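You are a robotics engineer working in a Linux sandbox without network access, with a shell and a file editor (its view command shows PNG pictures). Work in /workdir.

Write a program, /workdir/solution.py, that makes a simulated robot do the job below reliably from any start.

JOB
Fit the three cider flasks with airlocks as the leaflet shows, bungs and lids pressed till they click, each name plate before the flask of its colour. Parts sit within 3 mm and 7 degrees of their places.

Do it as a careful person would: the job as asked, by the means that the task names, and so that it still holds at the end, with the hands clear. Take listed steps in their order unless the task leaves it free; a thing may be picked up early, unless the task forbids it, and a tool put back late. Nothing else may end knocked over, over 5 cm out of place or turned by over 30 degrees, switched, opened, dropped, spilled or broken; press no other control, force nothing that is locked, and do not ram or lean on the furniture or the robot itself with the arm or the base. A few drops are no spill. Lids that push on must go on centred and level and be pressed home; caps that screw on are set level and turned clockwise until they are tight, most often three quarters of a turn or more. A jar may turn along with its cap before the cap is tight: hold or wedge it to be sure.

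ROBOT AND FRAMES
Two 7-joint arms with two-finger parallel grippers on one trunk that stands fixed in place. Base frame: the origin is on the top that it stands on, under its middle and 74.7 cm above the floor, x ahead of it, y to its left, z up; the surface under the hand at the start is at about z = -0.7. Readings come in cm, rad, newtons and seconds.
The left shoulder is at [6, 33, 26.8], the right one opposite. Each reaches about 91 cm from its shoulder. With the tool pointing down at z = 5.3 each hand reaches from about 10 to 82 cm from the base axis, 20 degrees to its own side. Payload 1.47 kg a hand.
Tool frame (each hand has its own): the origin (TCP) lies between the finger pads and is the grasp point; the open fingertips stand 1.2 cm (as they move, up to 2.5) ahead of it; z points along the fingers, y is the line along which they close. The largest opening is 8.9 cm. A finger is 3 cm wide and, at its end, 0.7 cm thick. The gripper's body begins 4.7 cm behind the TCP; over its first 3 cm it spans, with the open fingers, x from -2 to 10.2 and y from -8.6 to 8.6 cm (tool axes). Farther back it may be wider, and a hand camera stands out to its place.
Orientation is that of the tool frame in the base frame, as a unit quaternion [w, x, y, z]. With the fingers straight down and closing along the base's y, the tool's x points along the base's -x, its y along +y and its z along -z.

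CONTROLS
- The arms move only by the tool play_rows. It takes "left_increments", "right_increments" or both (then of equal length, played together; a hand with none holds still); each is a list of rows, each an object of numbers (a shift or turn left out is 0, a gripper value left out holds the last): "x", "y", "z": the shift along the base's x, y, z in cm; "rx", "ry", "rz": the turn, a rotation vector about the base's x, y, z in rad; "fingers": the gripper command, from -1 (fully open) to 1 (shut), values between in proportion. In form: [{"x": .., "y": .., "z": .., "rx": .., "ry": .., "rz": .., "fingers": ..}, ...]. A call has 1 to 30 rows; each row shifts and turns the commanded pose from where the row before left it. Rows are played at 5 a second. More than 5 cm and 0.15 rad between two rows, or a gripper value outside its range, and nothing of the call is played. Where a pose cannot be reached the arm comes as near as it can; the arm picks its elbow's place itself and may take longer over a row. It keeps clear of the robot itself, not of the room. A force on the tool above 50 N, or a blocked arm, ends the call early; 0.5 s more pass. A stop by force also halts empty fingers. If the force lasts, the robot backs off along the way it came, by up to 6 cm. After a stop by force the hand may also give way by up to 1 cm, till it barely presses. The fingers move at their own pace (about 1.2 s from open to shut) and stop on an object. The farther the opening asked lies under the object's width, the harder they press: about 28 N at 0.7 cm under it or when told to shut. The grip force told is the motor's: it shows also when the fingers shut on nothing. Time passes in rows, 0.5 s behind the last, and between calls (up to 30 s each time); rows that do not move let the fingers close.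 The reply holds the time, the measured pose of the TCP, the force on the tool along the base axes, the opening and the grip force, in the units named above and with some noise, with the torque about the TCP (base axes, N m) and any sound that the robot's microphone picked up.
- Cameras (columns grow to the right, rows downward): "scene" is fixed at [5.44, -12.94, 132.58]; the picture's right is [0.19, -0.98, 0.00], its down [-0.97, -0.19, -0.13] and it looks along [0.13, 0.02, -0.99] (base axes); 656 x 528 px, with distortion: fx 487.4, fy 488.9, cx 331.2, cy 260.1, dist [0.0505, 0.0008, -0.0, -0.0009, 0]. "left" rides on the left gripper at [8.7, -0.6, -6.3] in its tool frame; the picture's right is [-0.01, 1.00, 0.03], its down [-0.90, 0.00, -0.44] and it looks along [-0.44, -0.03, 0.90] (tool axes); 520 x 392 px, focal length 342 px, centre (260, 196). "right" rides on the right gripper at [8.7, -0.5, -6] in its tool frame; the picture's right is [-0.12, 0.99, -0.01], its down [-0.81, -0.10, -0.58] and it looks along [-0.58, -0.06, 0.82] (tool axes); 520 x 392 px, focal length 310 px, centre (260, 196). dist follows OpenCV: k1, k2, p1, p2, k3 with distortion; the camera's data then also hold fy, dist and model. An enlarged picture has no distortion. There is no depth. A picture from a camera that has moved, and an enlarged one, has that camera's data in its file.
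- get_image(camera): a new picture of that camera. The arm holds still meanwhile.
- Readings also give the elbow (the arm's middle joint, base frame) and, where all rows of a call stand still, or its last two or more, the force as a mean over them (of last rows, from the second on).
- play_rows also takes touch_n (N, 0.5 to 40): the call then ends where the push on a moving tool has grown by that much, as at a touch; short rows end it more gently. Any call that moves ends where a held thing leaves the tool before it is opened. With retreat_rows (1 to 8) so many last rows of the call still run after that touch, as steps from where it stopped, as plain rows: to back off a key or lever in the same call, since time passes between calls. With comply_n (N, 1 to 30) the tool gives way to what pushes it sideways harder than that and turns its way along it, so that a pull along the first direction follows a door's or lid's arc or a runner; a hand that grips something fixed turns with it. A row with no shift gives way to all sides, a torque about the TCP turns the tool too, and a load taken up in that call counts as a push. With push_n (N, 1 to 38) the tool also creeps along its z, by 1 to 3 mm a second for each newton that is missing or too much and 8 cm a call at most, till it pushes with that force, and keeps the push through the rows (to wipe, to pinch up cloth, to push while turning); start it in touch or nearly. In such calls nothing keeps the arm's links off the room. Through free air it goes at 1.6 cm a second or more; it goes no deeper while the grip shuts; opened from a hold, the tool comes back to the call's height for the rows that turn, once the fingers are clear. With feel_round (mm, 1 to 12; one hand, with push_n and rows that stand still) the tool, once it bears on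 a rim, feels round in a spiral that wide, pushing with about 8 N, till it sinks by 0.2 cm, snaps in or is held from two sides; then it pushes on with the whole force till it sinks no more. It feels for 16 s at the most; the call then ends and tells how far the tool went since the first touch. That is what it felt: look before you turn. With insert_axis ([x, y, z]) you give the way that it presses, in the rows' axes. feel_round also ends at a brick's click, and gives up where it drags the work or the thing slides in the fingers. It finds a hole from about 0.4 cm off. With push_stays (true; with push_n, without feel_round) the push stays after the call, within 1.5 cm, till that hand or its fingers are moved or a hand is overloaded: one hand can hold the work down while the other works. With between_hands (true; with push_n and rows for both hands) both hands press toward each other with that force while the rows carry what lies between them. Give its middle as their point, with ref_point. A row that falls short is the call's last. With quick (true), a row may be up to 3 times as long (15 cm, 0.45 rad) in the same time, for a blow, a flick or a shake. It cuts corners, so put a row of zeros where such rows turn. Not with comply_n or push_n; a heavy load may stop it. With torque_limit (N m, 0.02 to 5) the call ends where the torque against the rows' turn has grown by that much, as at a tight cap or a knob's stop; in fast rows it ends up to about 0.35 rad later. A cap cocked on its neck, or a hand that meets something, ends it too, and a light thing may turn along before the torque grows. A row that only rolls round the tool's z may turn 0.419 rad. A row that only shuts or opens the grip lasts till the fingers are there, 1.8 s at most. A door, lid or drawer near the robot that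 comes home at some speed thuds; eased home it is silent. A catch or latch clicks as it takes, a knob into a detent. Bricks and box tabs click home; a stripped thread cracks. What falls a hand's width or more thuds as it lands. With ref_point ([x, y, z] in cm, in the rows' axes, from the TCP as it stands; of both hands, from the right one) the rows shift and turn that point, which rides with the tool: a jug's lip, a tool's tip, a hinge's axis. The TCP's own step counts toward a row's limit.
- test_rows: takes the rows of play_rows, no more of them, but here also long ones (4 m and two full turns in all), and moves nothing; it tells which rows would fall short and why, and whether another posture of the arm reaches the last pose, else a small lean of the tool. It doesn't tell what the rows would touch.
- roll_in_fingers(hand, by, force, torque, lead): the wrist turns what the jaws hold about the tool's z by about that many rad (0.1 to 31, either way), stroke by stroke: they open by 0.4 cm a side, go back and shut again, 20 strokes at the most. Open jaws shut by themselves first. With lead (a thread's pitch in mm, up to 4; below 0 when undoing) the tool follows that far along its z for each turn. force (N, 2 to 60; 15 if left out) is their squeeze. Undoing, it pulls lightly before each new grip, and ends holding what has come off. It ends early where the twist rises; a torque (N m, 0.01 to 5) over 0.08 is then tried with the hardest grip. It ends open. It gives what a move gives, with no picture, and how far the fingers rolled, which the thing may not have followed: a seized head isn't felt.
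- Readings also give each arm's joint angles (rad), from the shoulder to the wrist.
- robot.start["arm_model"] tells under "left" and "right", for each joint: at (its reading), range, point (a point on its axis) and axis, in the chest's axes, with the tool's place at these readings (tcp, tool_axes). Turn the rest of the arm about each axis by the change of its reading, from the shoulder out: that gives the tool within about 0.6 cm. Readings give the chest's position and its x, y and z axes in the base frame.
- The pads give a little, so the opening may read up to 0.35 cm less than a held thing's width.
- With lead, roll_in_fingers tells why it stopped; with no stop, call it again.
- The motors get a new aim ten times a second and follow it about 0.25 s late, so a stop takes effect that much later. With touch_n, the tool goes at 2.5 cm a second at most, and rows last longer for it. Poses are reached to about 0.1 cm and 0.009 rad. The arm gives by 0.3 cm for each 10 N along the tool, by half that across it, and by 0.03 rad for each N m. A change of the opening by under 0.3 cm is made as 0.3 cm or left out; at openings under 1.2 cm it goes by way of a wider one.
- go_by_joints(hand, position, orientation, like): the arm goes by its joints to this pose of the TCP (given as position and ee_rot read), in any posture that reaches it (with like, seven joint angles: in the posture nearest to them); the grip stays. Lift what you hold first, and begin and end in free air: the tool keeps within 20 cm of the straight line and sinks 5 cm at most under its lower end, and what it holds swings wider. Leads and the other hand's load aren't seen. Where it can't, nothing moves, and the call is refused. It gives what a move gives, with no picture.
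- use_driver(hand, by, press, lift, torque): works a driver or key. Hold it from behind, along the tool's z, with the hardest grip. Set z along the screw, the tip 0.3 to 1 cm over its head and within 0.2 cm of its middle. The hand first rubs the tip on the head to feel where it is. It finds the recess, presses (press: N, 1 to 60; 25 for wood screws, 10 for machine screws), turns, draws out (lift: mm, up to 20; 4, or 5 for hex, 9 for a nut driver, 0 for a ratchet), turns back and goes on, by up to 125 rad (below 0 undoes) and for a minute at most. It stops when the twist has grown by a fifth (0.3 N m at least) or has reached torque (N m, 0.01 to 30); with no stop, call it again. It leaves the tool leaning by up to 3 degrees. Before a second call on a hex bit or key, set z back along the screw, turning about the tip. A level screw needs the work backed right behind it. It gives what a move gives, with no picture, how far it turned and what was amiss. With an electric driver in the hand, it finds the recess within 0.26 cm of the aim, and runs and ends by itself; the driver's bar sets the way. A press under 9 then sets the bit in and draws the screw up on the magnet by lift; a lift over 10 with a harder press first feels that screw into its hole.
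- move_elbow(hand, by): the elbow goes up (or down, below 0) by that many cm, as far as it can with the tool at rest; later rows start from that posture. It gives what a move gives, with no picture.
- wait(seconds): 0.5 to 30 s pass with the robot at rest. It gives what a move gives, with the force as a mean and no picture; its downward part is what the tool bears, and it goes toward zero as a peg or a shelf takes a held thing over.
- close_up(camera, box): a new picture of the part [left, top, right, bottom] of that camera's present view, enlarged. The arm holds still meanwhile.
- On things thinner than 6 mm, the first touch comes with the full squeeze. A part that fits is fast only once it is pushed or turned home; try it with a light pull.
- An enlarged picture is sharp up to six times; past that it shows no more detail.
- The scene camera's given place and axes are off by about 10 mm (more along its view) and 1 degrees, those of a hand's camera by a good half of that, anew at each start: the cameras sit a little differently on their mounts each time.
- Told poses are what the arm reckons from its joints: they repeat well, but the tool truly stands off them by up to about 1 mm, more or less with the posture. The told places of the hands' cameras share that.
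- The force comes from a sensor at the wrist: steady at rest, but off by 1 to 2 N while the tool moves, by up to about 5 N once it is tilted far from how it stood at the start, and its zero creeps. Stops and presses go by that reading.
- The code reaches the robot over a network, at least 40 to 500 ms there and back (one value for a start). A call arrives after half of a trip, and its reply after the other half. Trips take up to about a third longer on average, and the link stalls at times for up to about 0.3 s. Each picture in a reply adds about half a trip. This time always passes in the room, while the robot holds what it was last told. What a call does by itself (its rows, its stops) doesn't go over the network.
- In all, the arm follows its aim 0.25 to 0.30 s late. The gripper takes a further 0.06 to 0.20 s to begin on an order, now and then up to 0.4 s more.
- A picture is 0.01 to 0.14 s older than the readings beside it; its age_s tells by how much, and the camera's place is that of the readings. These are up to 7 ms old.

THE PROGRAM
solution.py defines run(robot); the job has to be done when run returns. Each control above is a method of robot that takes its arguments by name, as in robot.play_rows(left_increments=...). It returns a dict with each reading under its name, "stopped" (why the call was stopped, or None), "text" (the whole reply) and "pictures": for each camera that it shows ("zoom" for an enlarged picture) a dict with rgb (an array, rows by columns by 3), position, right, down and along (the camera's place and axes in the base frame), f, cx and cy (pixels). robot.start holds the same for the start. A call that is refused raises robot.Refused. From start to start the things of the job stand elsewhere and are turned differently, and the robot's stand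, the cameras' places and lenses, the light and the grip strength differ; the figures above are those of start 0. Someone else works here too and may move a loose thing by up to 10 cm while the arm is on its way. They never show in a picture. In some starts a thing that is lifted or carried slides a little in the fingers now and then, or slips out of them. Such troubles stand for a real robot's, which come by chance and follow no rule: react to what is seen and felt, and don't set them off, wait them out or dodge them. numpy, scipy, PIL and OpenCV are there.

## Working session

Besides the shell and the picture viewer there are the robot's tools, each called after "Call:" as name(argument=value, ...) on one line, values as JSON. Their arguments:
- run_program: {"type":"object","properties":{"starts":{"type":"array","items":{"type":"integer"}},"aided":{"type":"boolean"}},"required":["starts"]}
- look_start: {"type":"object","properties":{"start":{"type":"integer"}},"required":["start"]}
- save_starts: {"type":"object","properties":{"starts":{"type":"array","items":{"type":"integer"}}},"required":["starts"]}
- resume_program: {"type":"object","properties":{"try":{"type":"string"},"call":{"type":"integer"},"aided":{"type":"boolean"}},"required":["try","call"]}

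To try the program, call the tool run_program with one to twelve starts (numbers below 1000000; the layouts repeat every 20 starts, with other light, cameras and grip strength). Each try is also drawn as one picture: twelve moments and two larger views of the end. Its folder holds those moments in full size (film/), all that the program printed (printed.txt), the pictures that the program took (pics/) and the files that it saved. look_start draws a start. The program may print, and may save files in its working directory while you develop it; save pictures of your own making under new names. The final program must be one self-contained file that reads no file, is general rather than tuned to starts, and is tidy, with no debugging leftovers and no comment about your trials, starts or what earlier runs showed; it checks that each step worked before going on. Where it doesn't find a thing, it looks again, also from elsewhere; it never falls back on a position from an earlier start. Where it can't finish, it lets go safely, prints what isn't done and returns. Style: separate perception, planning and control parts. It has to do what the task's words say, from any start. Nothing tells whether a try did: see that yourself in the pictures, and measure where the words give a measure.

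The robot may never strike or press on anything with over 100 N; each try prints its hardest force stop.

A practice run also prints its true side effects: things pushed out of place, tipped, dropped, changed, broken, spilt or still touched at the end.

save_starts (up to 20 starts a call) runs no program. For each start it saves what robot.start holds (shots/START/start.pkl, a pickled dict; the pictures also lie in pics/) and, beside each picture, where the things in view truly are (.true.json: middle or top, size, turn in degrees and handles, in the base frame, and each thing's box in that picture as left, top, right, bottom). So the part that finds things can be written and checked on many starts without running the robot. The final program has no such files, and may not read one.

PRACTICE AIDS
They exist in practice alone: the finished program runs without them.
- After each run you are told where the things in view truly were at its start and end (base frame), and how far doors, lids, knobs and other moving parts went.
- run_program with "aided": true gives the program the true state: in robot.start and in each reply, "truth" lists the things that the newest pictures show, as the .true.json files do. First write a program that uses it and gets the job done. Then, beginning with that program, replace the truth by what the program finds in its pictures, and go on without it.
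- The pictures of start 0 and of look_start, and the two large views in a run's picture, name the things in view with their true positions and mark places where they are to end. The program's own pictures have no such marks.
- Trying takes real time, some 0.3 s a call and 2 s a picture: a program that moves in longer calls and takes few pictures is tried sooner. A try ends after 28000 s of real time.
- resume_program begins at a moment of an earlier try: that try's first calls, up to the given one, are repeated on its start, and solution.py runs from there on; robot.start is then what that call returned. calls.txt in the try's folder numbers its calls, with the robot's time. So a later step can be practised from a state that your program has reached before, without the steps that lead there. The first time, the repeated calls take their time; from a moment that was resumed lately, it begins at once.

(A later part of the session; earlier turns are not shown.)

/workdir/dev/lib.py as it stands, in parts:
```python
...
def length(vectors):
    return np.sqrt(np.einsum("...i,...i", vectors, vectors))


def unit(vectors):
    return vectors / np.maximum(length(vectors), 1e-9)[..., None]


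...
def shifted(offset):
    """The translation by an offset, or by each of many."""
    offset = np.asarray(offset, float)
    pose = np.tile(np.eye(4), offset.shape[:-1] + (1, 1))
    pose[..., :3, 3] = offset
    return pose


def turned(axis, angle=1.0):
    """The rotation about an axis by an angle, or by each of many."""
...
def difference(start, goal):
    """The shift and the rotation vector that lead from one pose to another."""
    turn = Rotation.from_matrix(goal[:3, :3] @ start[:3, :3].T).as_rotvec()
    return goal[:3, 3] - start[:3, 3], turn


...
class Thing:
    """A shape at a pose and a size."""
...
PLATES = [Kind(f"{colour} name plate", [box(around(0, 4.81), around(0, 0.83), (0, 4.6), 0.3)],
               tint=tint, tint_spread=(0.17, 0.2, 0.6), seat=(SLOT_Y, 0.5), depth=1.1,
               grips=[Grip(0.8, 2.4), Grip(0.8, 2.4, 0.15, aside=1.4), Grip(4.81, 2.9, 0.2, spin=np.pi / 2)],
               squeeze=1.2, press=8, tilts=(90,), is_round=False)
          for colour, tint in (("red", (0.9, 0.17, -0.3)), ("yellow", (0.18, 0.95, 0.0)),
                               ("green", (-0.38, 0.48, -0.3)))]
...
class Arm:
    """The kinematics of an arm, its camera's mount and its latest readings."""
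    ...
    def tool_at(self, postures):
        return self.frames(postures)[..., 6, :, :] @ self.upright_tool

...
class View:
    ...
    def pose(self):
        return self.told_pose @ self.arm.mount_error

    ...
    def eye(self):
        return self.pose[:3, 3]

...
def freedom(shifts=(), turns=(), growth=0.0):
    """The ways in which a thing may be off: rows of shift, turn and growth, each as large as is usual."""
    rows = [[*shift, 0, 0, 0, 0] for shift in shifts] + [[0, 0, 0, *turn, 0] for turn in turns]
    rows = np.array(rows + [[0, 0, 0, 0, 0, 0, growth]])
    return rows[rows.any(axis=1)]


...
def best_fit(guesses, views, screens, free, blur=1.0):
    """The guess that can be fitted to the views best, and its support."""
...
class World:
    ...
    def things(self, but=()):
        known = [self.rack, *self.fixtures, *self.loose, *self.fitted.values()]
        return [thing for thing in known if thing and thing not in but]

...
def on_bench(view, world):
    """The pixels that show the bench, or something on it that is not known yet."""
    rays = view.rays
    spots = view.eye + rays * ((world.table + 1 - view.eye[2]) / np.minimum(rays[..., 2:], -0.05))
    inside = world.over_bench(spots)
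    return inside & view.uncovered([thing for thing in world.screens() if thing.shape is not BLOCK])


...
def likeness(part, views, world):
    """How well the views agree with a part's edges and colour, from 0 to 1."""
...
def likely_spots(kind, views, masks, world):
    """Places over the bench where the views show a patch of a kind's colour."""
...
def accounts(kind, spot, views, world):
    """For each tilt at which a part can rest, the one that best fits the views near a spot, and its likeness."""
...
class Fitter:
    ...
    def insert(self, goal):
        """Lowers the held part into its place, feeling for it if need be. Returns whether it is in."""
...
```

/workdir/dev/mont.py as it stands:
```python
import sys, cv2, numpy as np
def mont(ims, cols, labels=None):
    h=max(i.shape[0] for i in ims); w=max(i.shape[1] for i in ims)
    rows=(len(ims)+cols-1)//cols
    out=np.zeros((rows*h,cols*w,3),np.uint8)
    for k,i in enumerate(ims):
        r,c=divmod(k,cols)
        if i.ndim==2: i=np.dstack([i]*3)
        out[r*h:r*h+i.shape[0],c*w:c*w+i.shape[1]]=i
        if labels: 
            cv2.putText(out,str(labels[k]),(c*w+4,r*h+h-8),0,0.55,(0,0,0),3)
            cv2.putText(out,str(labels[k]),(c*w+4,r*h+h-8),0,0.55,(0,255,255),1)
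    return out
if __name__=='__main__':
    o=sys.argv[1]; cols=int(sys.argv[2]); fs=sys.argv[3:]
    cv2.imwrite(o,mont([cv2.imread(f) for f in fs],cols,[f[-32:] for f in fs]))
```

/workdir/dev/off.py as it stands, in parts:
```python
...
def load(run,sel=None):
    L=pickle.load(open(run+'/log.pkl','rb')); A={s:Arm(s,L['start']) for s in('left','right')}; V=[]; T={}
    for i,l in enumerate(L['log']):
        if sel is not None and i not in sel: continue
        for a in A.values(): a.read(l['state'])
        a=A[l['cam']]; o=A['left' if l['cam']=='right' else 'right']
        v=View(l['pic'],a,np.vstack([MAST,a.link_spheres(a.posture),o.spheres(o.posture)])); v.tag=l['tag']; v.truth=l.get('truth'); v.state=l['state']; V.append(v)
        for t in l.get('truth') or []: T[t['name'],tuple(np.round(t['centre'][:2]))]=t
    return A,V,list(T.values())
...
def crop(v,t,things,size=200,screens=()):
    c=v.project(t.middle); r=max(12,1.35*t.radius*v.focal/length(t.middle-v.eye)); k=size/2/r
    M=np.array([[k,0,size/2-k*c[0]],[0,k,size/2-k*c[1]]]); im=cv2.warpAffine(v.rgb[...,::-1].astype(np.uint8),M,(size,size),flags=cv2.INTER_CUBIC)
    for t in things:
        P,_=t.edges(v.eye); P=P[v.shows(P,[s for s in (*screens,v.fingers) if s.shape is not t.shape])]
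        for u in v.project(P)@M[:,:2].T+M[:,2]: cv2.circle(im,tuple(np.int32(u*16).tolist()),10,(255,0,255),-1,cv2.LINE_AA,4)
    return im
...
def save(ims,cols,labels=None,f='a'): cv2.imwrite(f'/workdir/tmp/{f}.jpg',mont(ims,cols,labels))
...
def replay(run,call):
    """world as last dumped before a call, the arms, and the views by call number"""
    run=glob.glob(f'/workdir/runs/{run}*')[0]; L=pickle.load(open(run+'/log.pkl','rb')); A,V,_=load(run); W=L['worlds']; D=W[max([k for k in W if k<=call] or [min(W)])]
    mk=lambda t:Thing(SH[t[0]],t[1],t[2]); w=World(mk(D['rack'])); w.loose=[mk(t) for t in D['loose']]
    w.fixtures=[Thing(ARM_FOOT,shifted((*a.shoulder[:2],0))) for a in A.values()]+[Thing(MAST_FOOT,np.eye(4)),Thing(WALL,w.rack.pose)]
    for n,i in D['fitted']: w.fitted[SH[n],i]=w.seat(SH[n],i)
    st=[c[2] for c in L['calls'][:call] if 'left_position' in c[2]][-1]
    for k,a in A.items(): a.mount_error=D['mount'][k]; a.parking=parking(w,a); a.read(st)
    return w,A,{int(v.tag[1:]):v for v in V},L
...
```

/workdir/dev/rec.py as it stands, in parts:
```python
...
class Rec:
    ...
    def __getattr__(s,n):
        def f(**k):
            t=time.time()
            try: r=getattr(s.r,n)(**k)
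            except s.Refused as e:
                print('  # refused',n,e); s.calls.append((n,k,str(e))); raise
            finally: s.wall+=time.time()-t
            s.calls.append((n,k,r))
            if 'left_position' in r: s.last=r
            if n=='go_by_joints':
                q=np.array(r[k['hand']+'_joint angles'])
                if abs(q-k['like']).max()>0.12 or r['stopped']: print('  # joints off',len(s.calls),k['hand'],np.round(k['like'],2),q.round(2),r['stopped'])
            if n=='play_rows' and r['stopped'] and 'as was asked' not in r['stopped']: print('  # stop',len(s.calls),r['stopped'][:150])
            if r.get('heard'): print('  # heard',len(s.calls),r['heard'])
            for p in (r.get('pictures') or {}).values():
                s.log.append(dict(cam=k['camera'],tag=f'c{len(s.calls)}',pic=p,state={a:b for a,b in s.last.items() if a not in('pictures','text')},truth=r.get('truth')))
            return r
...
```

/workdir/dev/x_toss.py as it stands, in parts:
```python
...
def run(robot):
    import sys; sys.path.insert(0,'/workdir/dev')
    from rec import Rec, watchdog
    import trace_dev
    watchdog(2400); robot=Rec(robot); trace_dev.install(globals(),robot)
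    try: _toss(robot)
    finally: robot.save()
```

View /workdir/tmp/a.jpg

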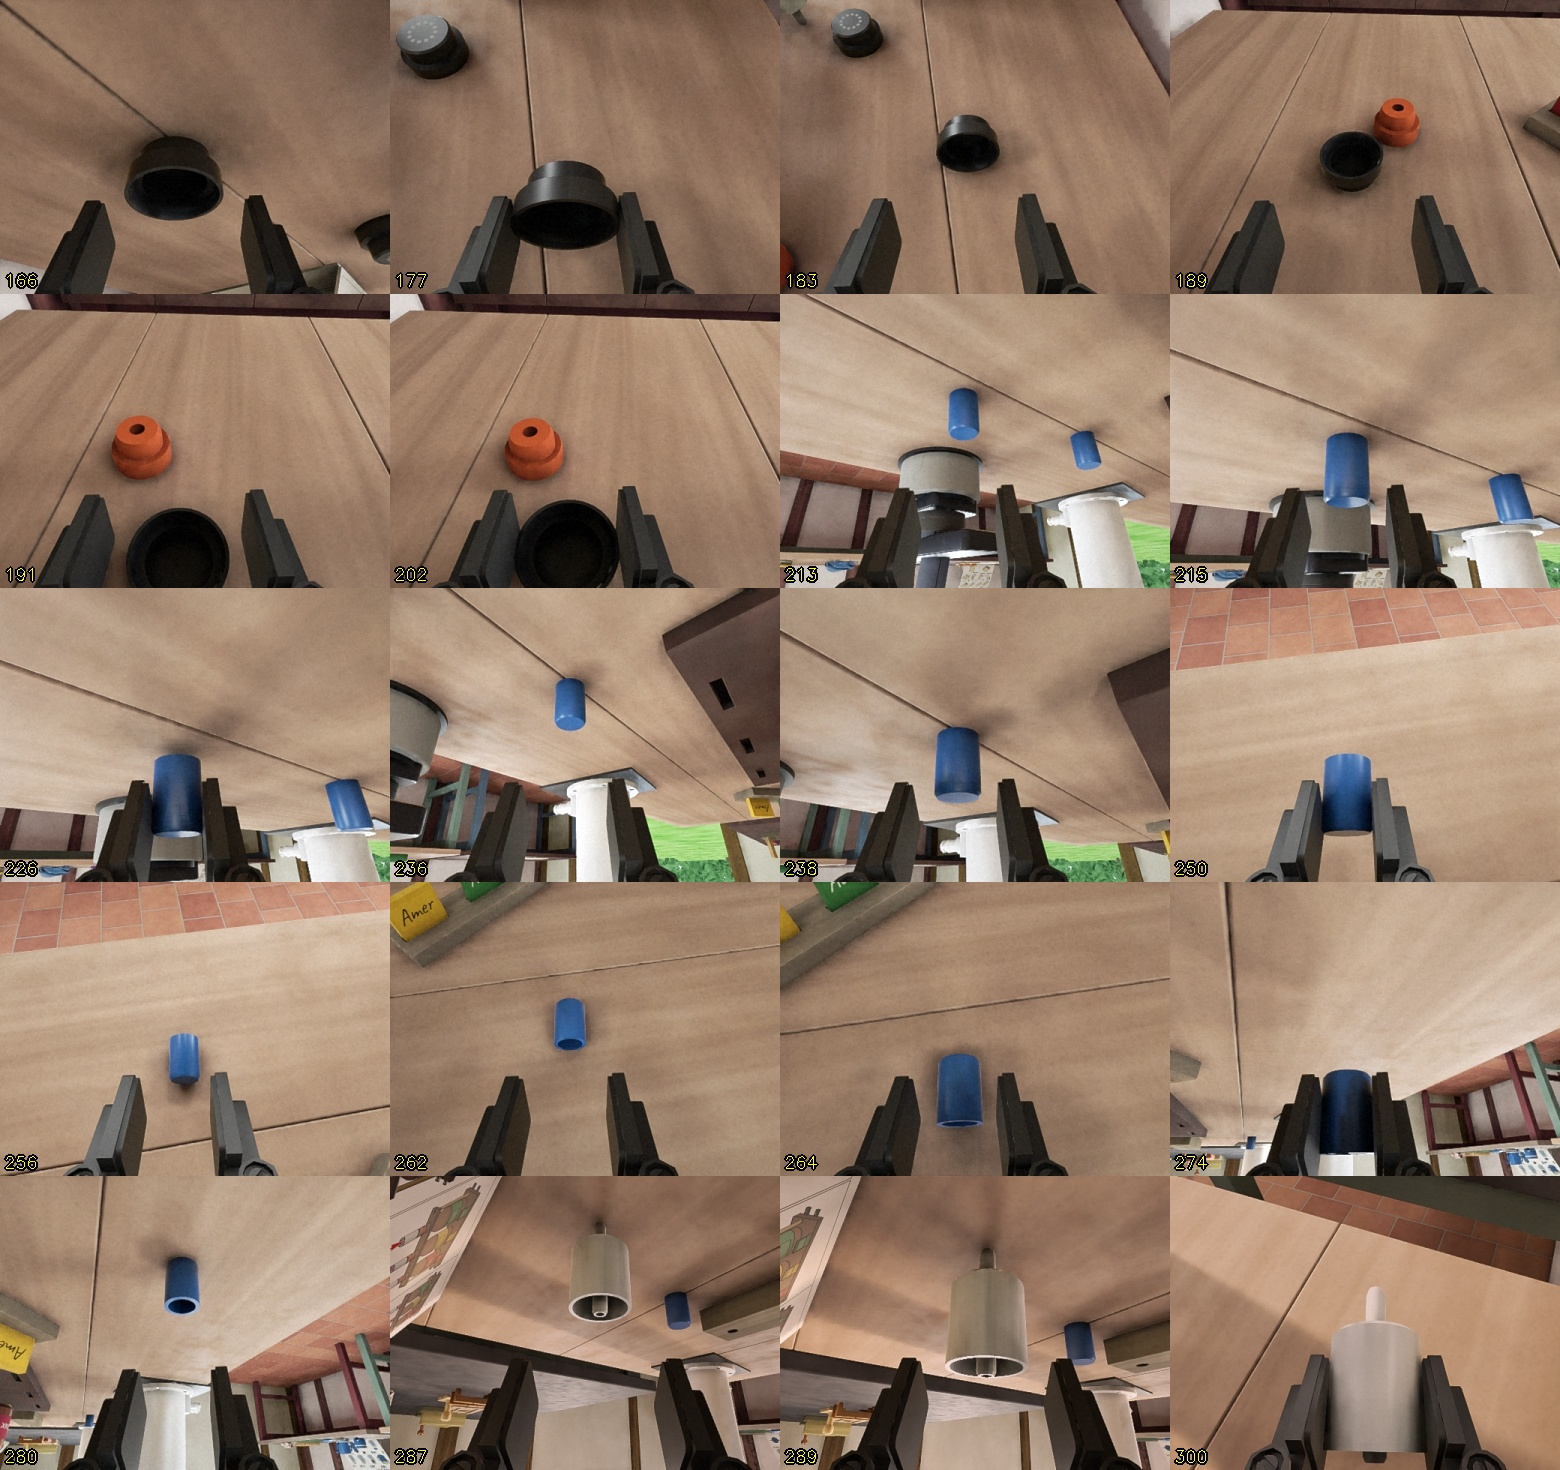

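View /workdir/tmp/b.jpg

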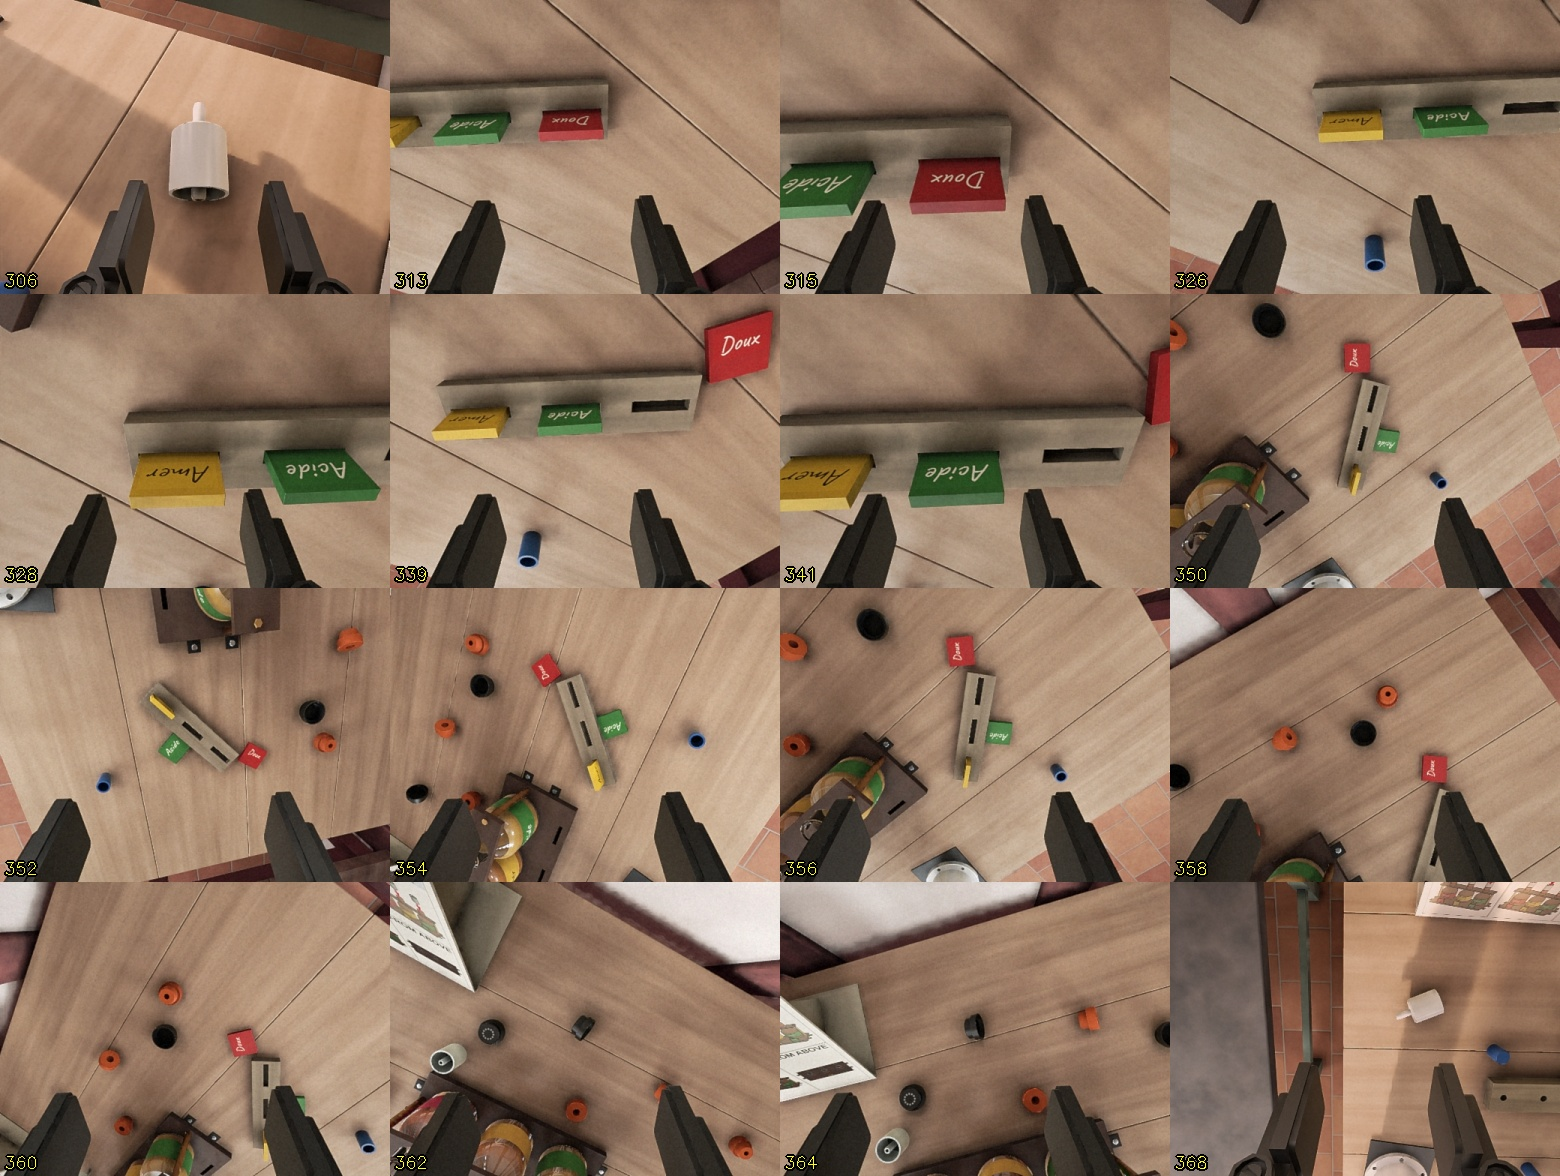

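```bash
cd /workdir
cat > tmp/t2.py <<'EOF'
import sys; sys.path.insert(0,'/workdir/dev')
from off import *
for run in sorted(glob.glob('runs/0[12]*')):
    try: L=pickle.load(open(run+'/log.pkl','rb'))
    except: continue
    if 'calls' not in L or int(run[5:8])<16: continue
    A={s:Arm(s,L['start']) for s in('left','right')}; last=L['start']
    for i,(n,k,r) in enumerate(L['calls']):
        if n=='go_by_joints':
            a=A[k['hand']]; q=np.array(last[a.side+'_joint angles']); g=np.array(k['like']); tr=a.tool_at(np.linspace(q,g,21)); p=tr[:,:3,3]
            d=length(np.cross(p-p[0],unit(p[-1]-p[0]))).max(); ang=np.degrees(length(difference(tr[0],tr[-1])[1]))
            if isinstance(r,str) or abs(g-q)[[2,4,5]].max()>1.5: print(run[5:8],i+1,a.side,'REFUSED' if isinstance(r,str) else 'ok',q,g,'dev',d.round(1),'sag',(min(p[0,2],p[-1,2])-p[:,2].min()).round(1),'dist',length(p[-1]-p[0]).round(),ang.round(),'maxtilt',np.degrees(np.arccos(-tr[:,2,2].max())).round())
        if not isinstance(r,str) and 'left_position' in r: last=r
w,A,V,L=replay('020',370)
Vs=[V[c] for c in (350,352,354,356,360)]
K=PLATES[1]; p=Thing(K,shifted((30.13,-53.55,w.table+.6))@turned(Z,np.radians(138)),w.rack.scale)
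print([(np.round(l,2),q.middle) for q,l in accounts(K,p.middle,Vs,w)],likely_spots(K,Vs,[on_bench(v,w) for v in Vs],w))
t=time.time(); q,s=best_fit([p],Vs[:3],w.things(),freedom(.8*np.eye(3),.25*np.eye(3))); print(q.middle,q.pose[2,:3],likeness(q,Vs[:3],w),time.time()-t)
save([crop(v,p,[x]) for x in (p,q) for v in Vs+[V[339]]],6)
EOF
python tmp/t2.py
```

```text
020 198 right REFUSED [-0.43  0.04  0.62  2.08 -1.39  1.38  2.08] [-0.92  0.78  0.17  0.64 -0.62  2.62 -0.62] dev 8.5 sag 0.0 dist 40.0 134.0 maxtilt 75.0
020 222 right REFUSED [0.85 0.46 0.54 1.12 0.07 2.06 0.62] [ 0.28 -0.26  0.14  0.48  0.09  1.81  1.34] dev 13.4 sag 0.0 dist 61.0 127.0 maxtilt 63.0
[(np.float64(0.53), array([ 29.88, -53.29,   2.32])), (np.float64(0.32), array([ 29.95, -53.12,  -0.11]))] [array([ 30.  , -53.  ,   2.25])]
[ 29.87 -53.36   2.48] [-0.03  0.04  1.  ] 0.542669691972669 0.0564420223236084
```

View /workdir/tmp/a.jpg

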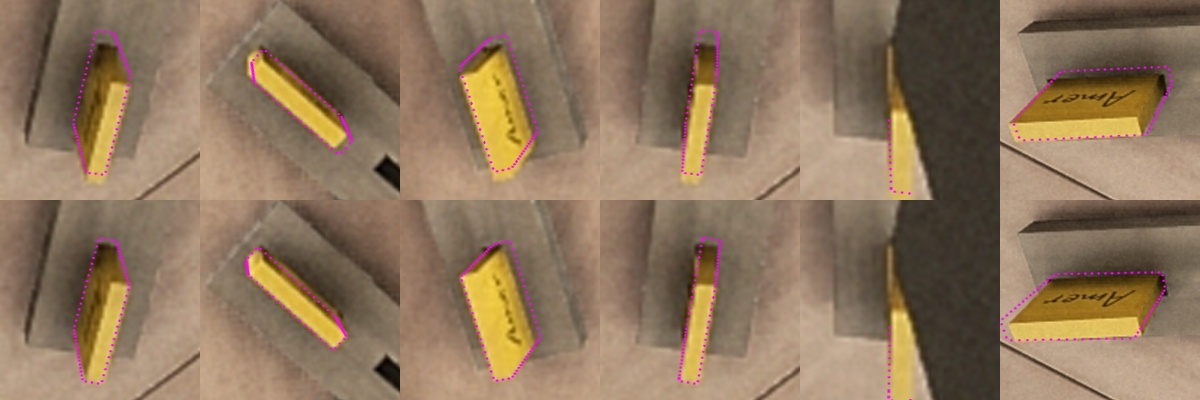

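```bash
cd /workdir && ls && ls src dev runs && wc -l src/*
```

```text
data
dev
pics
runs
shots
solution.py
src
start0
tmp
dev:
__pycache__
ba.py
build.py
dims.py
dry.py
dry2.py
ed.py
find_test.py
flip_test.py
furn_test.py
gbj.py
ims.py
kin0.py
lay.py
lib.py
mock.py
mont.py
off.py
par.sh
plan_test.py
plan_test2.py
prep.py
rec.py
selfdata.py
show.py
trace_dev.py
why.py
x_calib.py
x_dev.py
x_mech.py
x_self.py
x_survey.py
x_toss.py

runs:
002_start1
003_start1
003_start7
004_start39
005_start18
006_start18
007_start18
008_start33
008_start35
009_start18
010_start41
010_start42
010_start54
011_start74
012_start60
012_start61
012_start62
013_start63
013_start64
013_start65
013_start66
013_start67
013_start68
013_start69
013_start70
013_start71
014_start72
014_start73
014_start75
014_start76
014_start77
014_start78
014_start79
014_start94
015_start98
016_start100
017_start98
018_start100
019_start98
020_start98

src:
00_head.py
10_models.py
15_robot.py
20_perception.py
25_finding.py
27_parts.py
28_near.py
30_planning.py
40_control.py
    93 src/00_head.py
   286 src/10_models.py
   201 src/15_robot.py
   261 src/20_perception.py
   163 src/25_finding.py
   170 src/27_parts.py
    61 src/28_near.py
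   411 src/30_planning.py
   451 src/40_control.py
  2097 total
```

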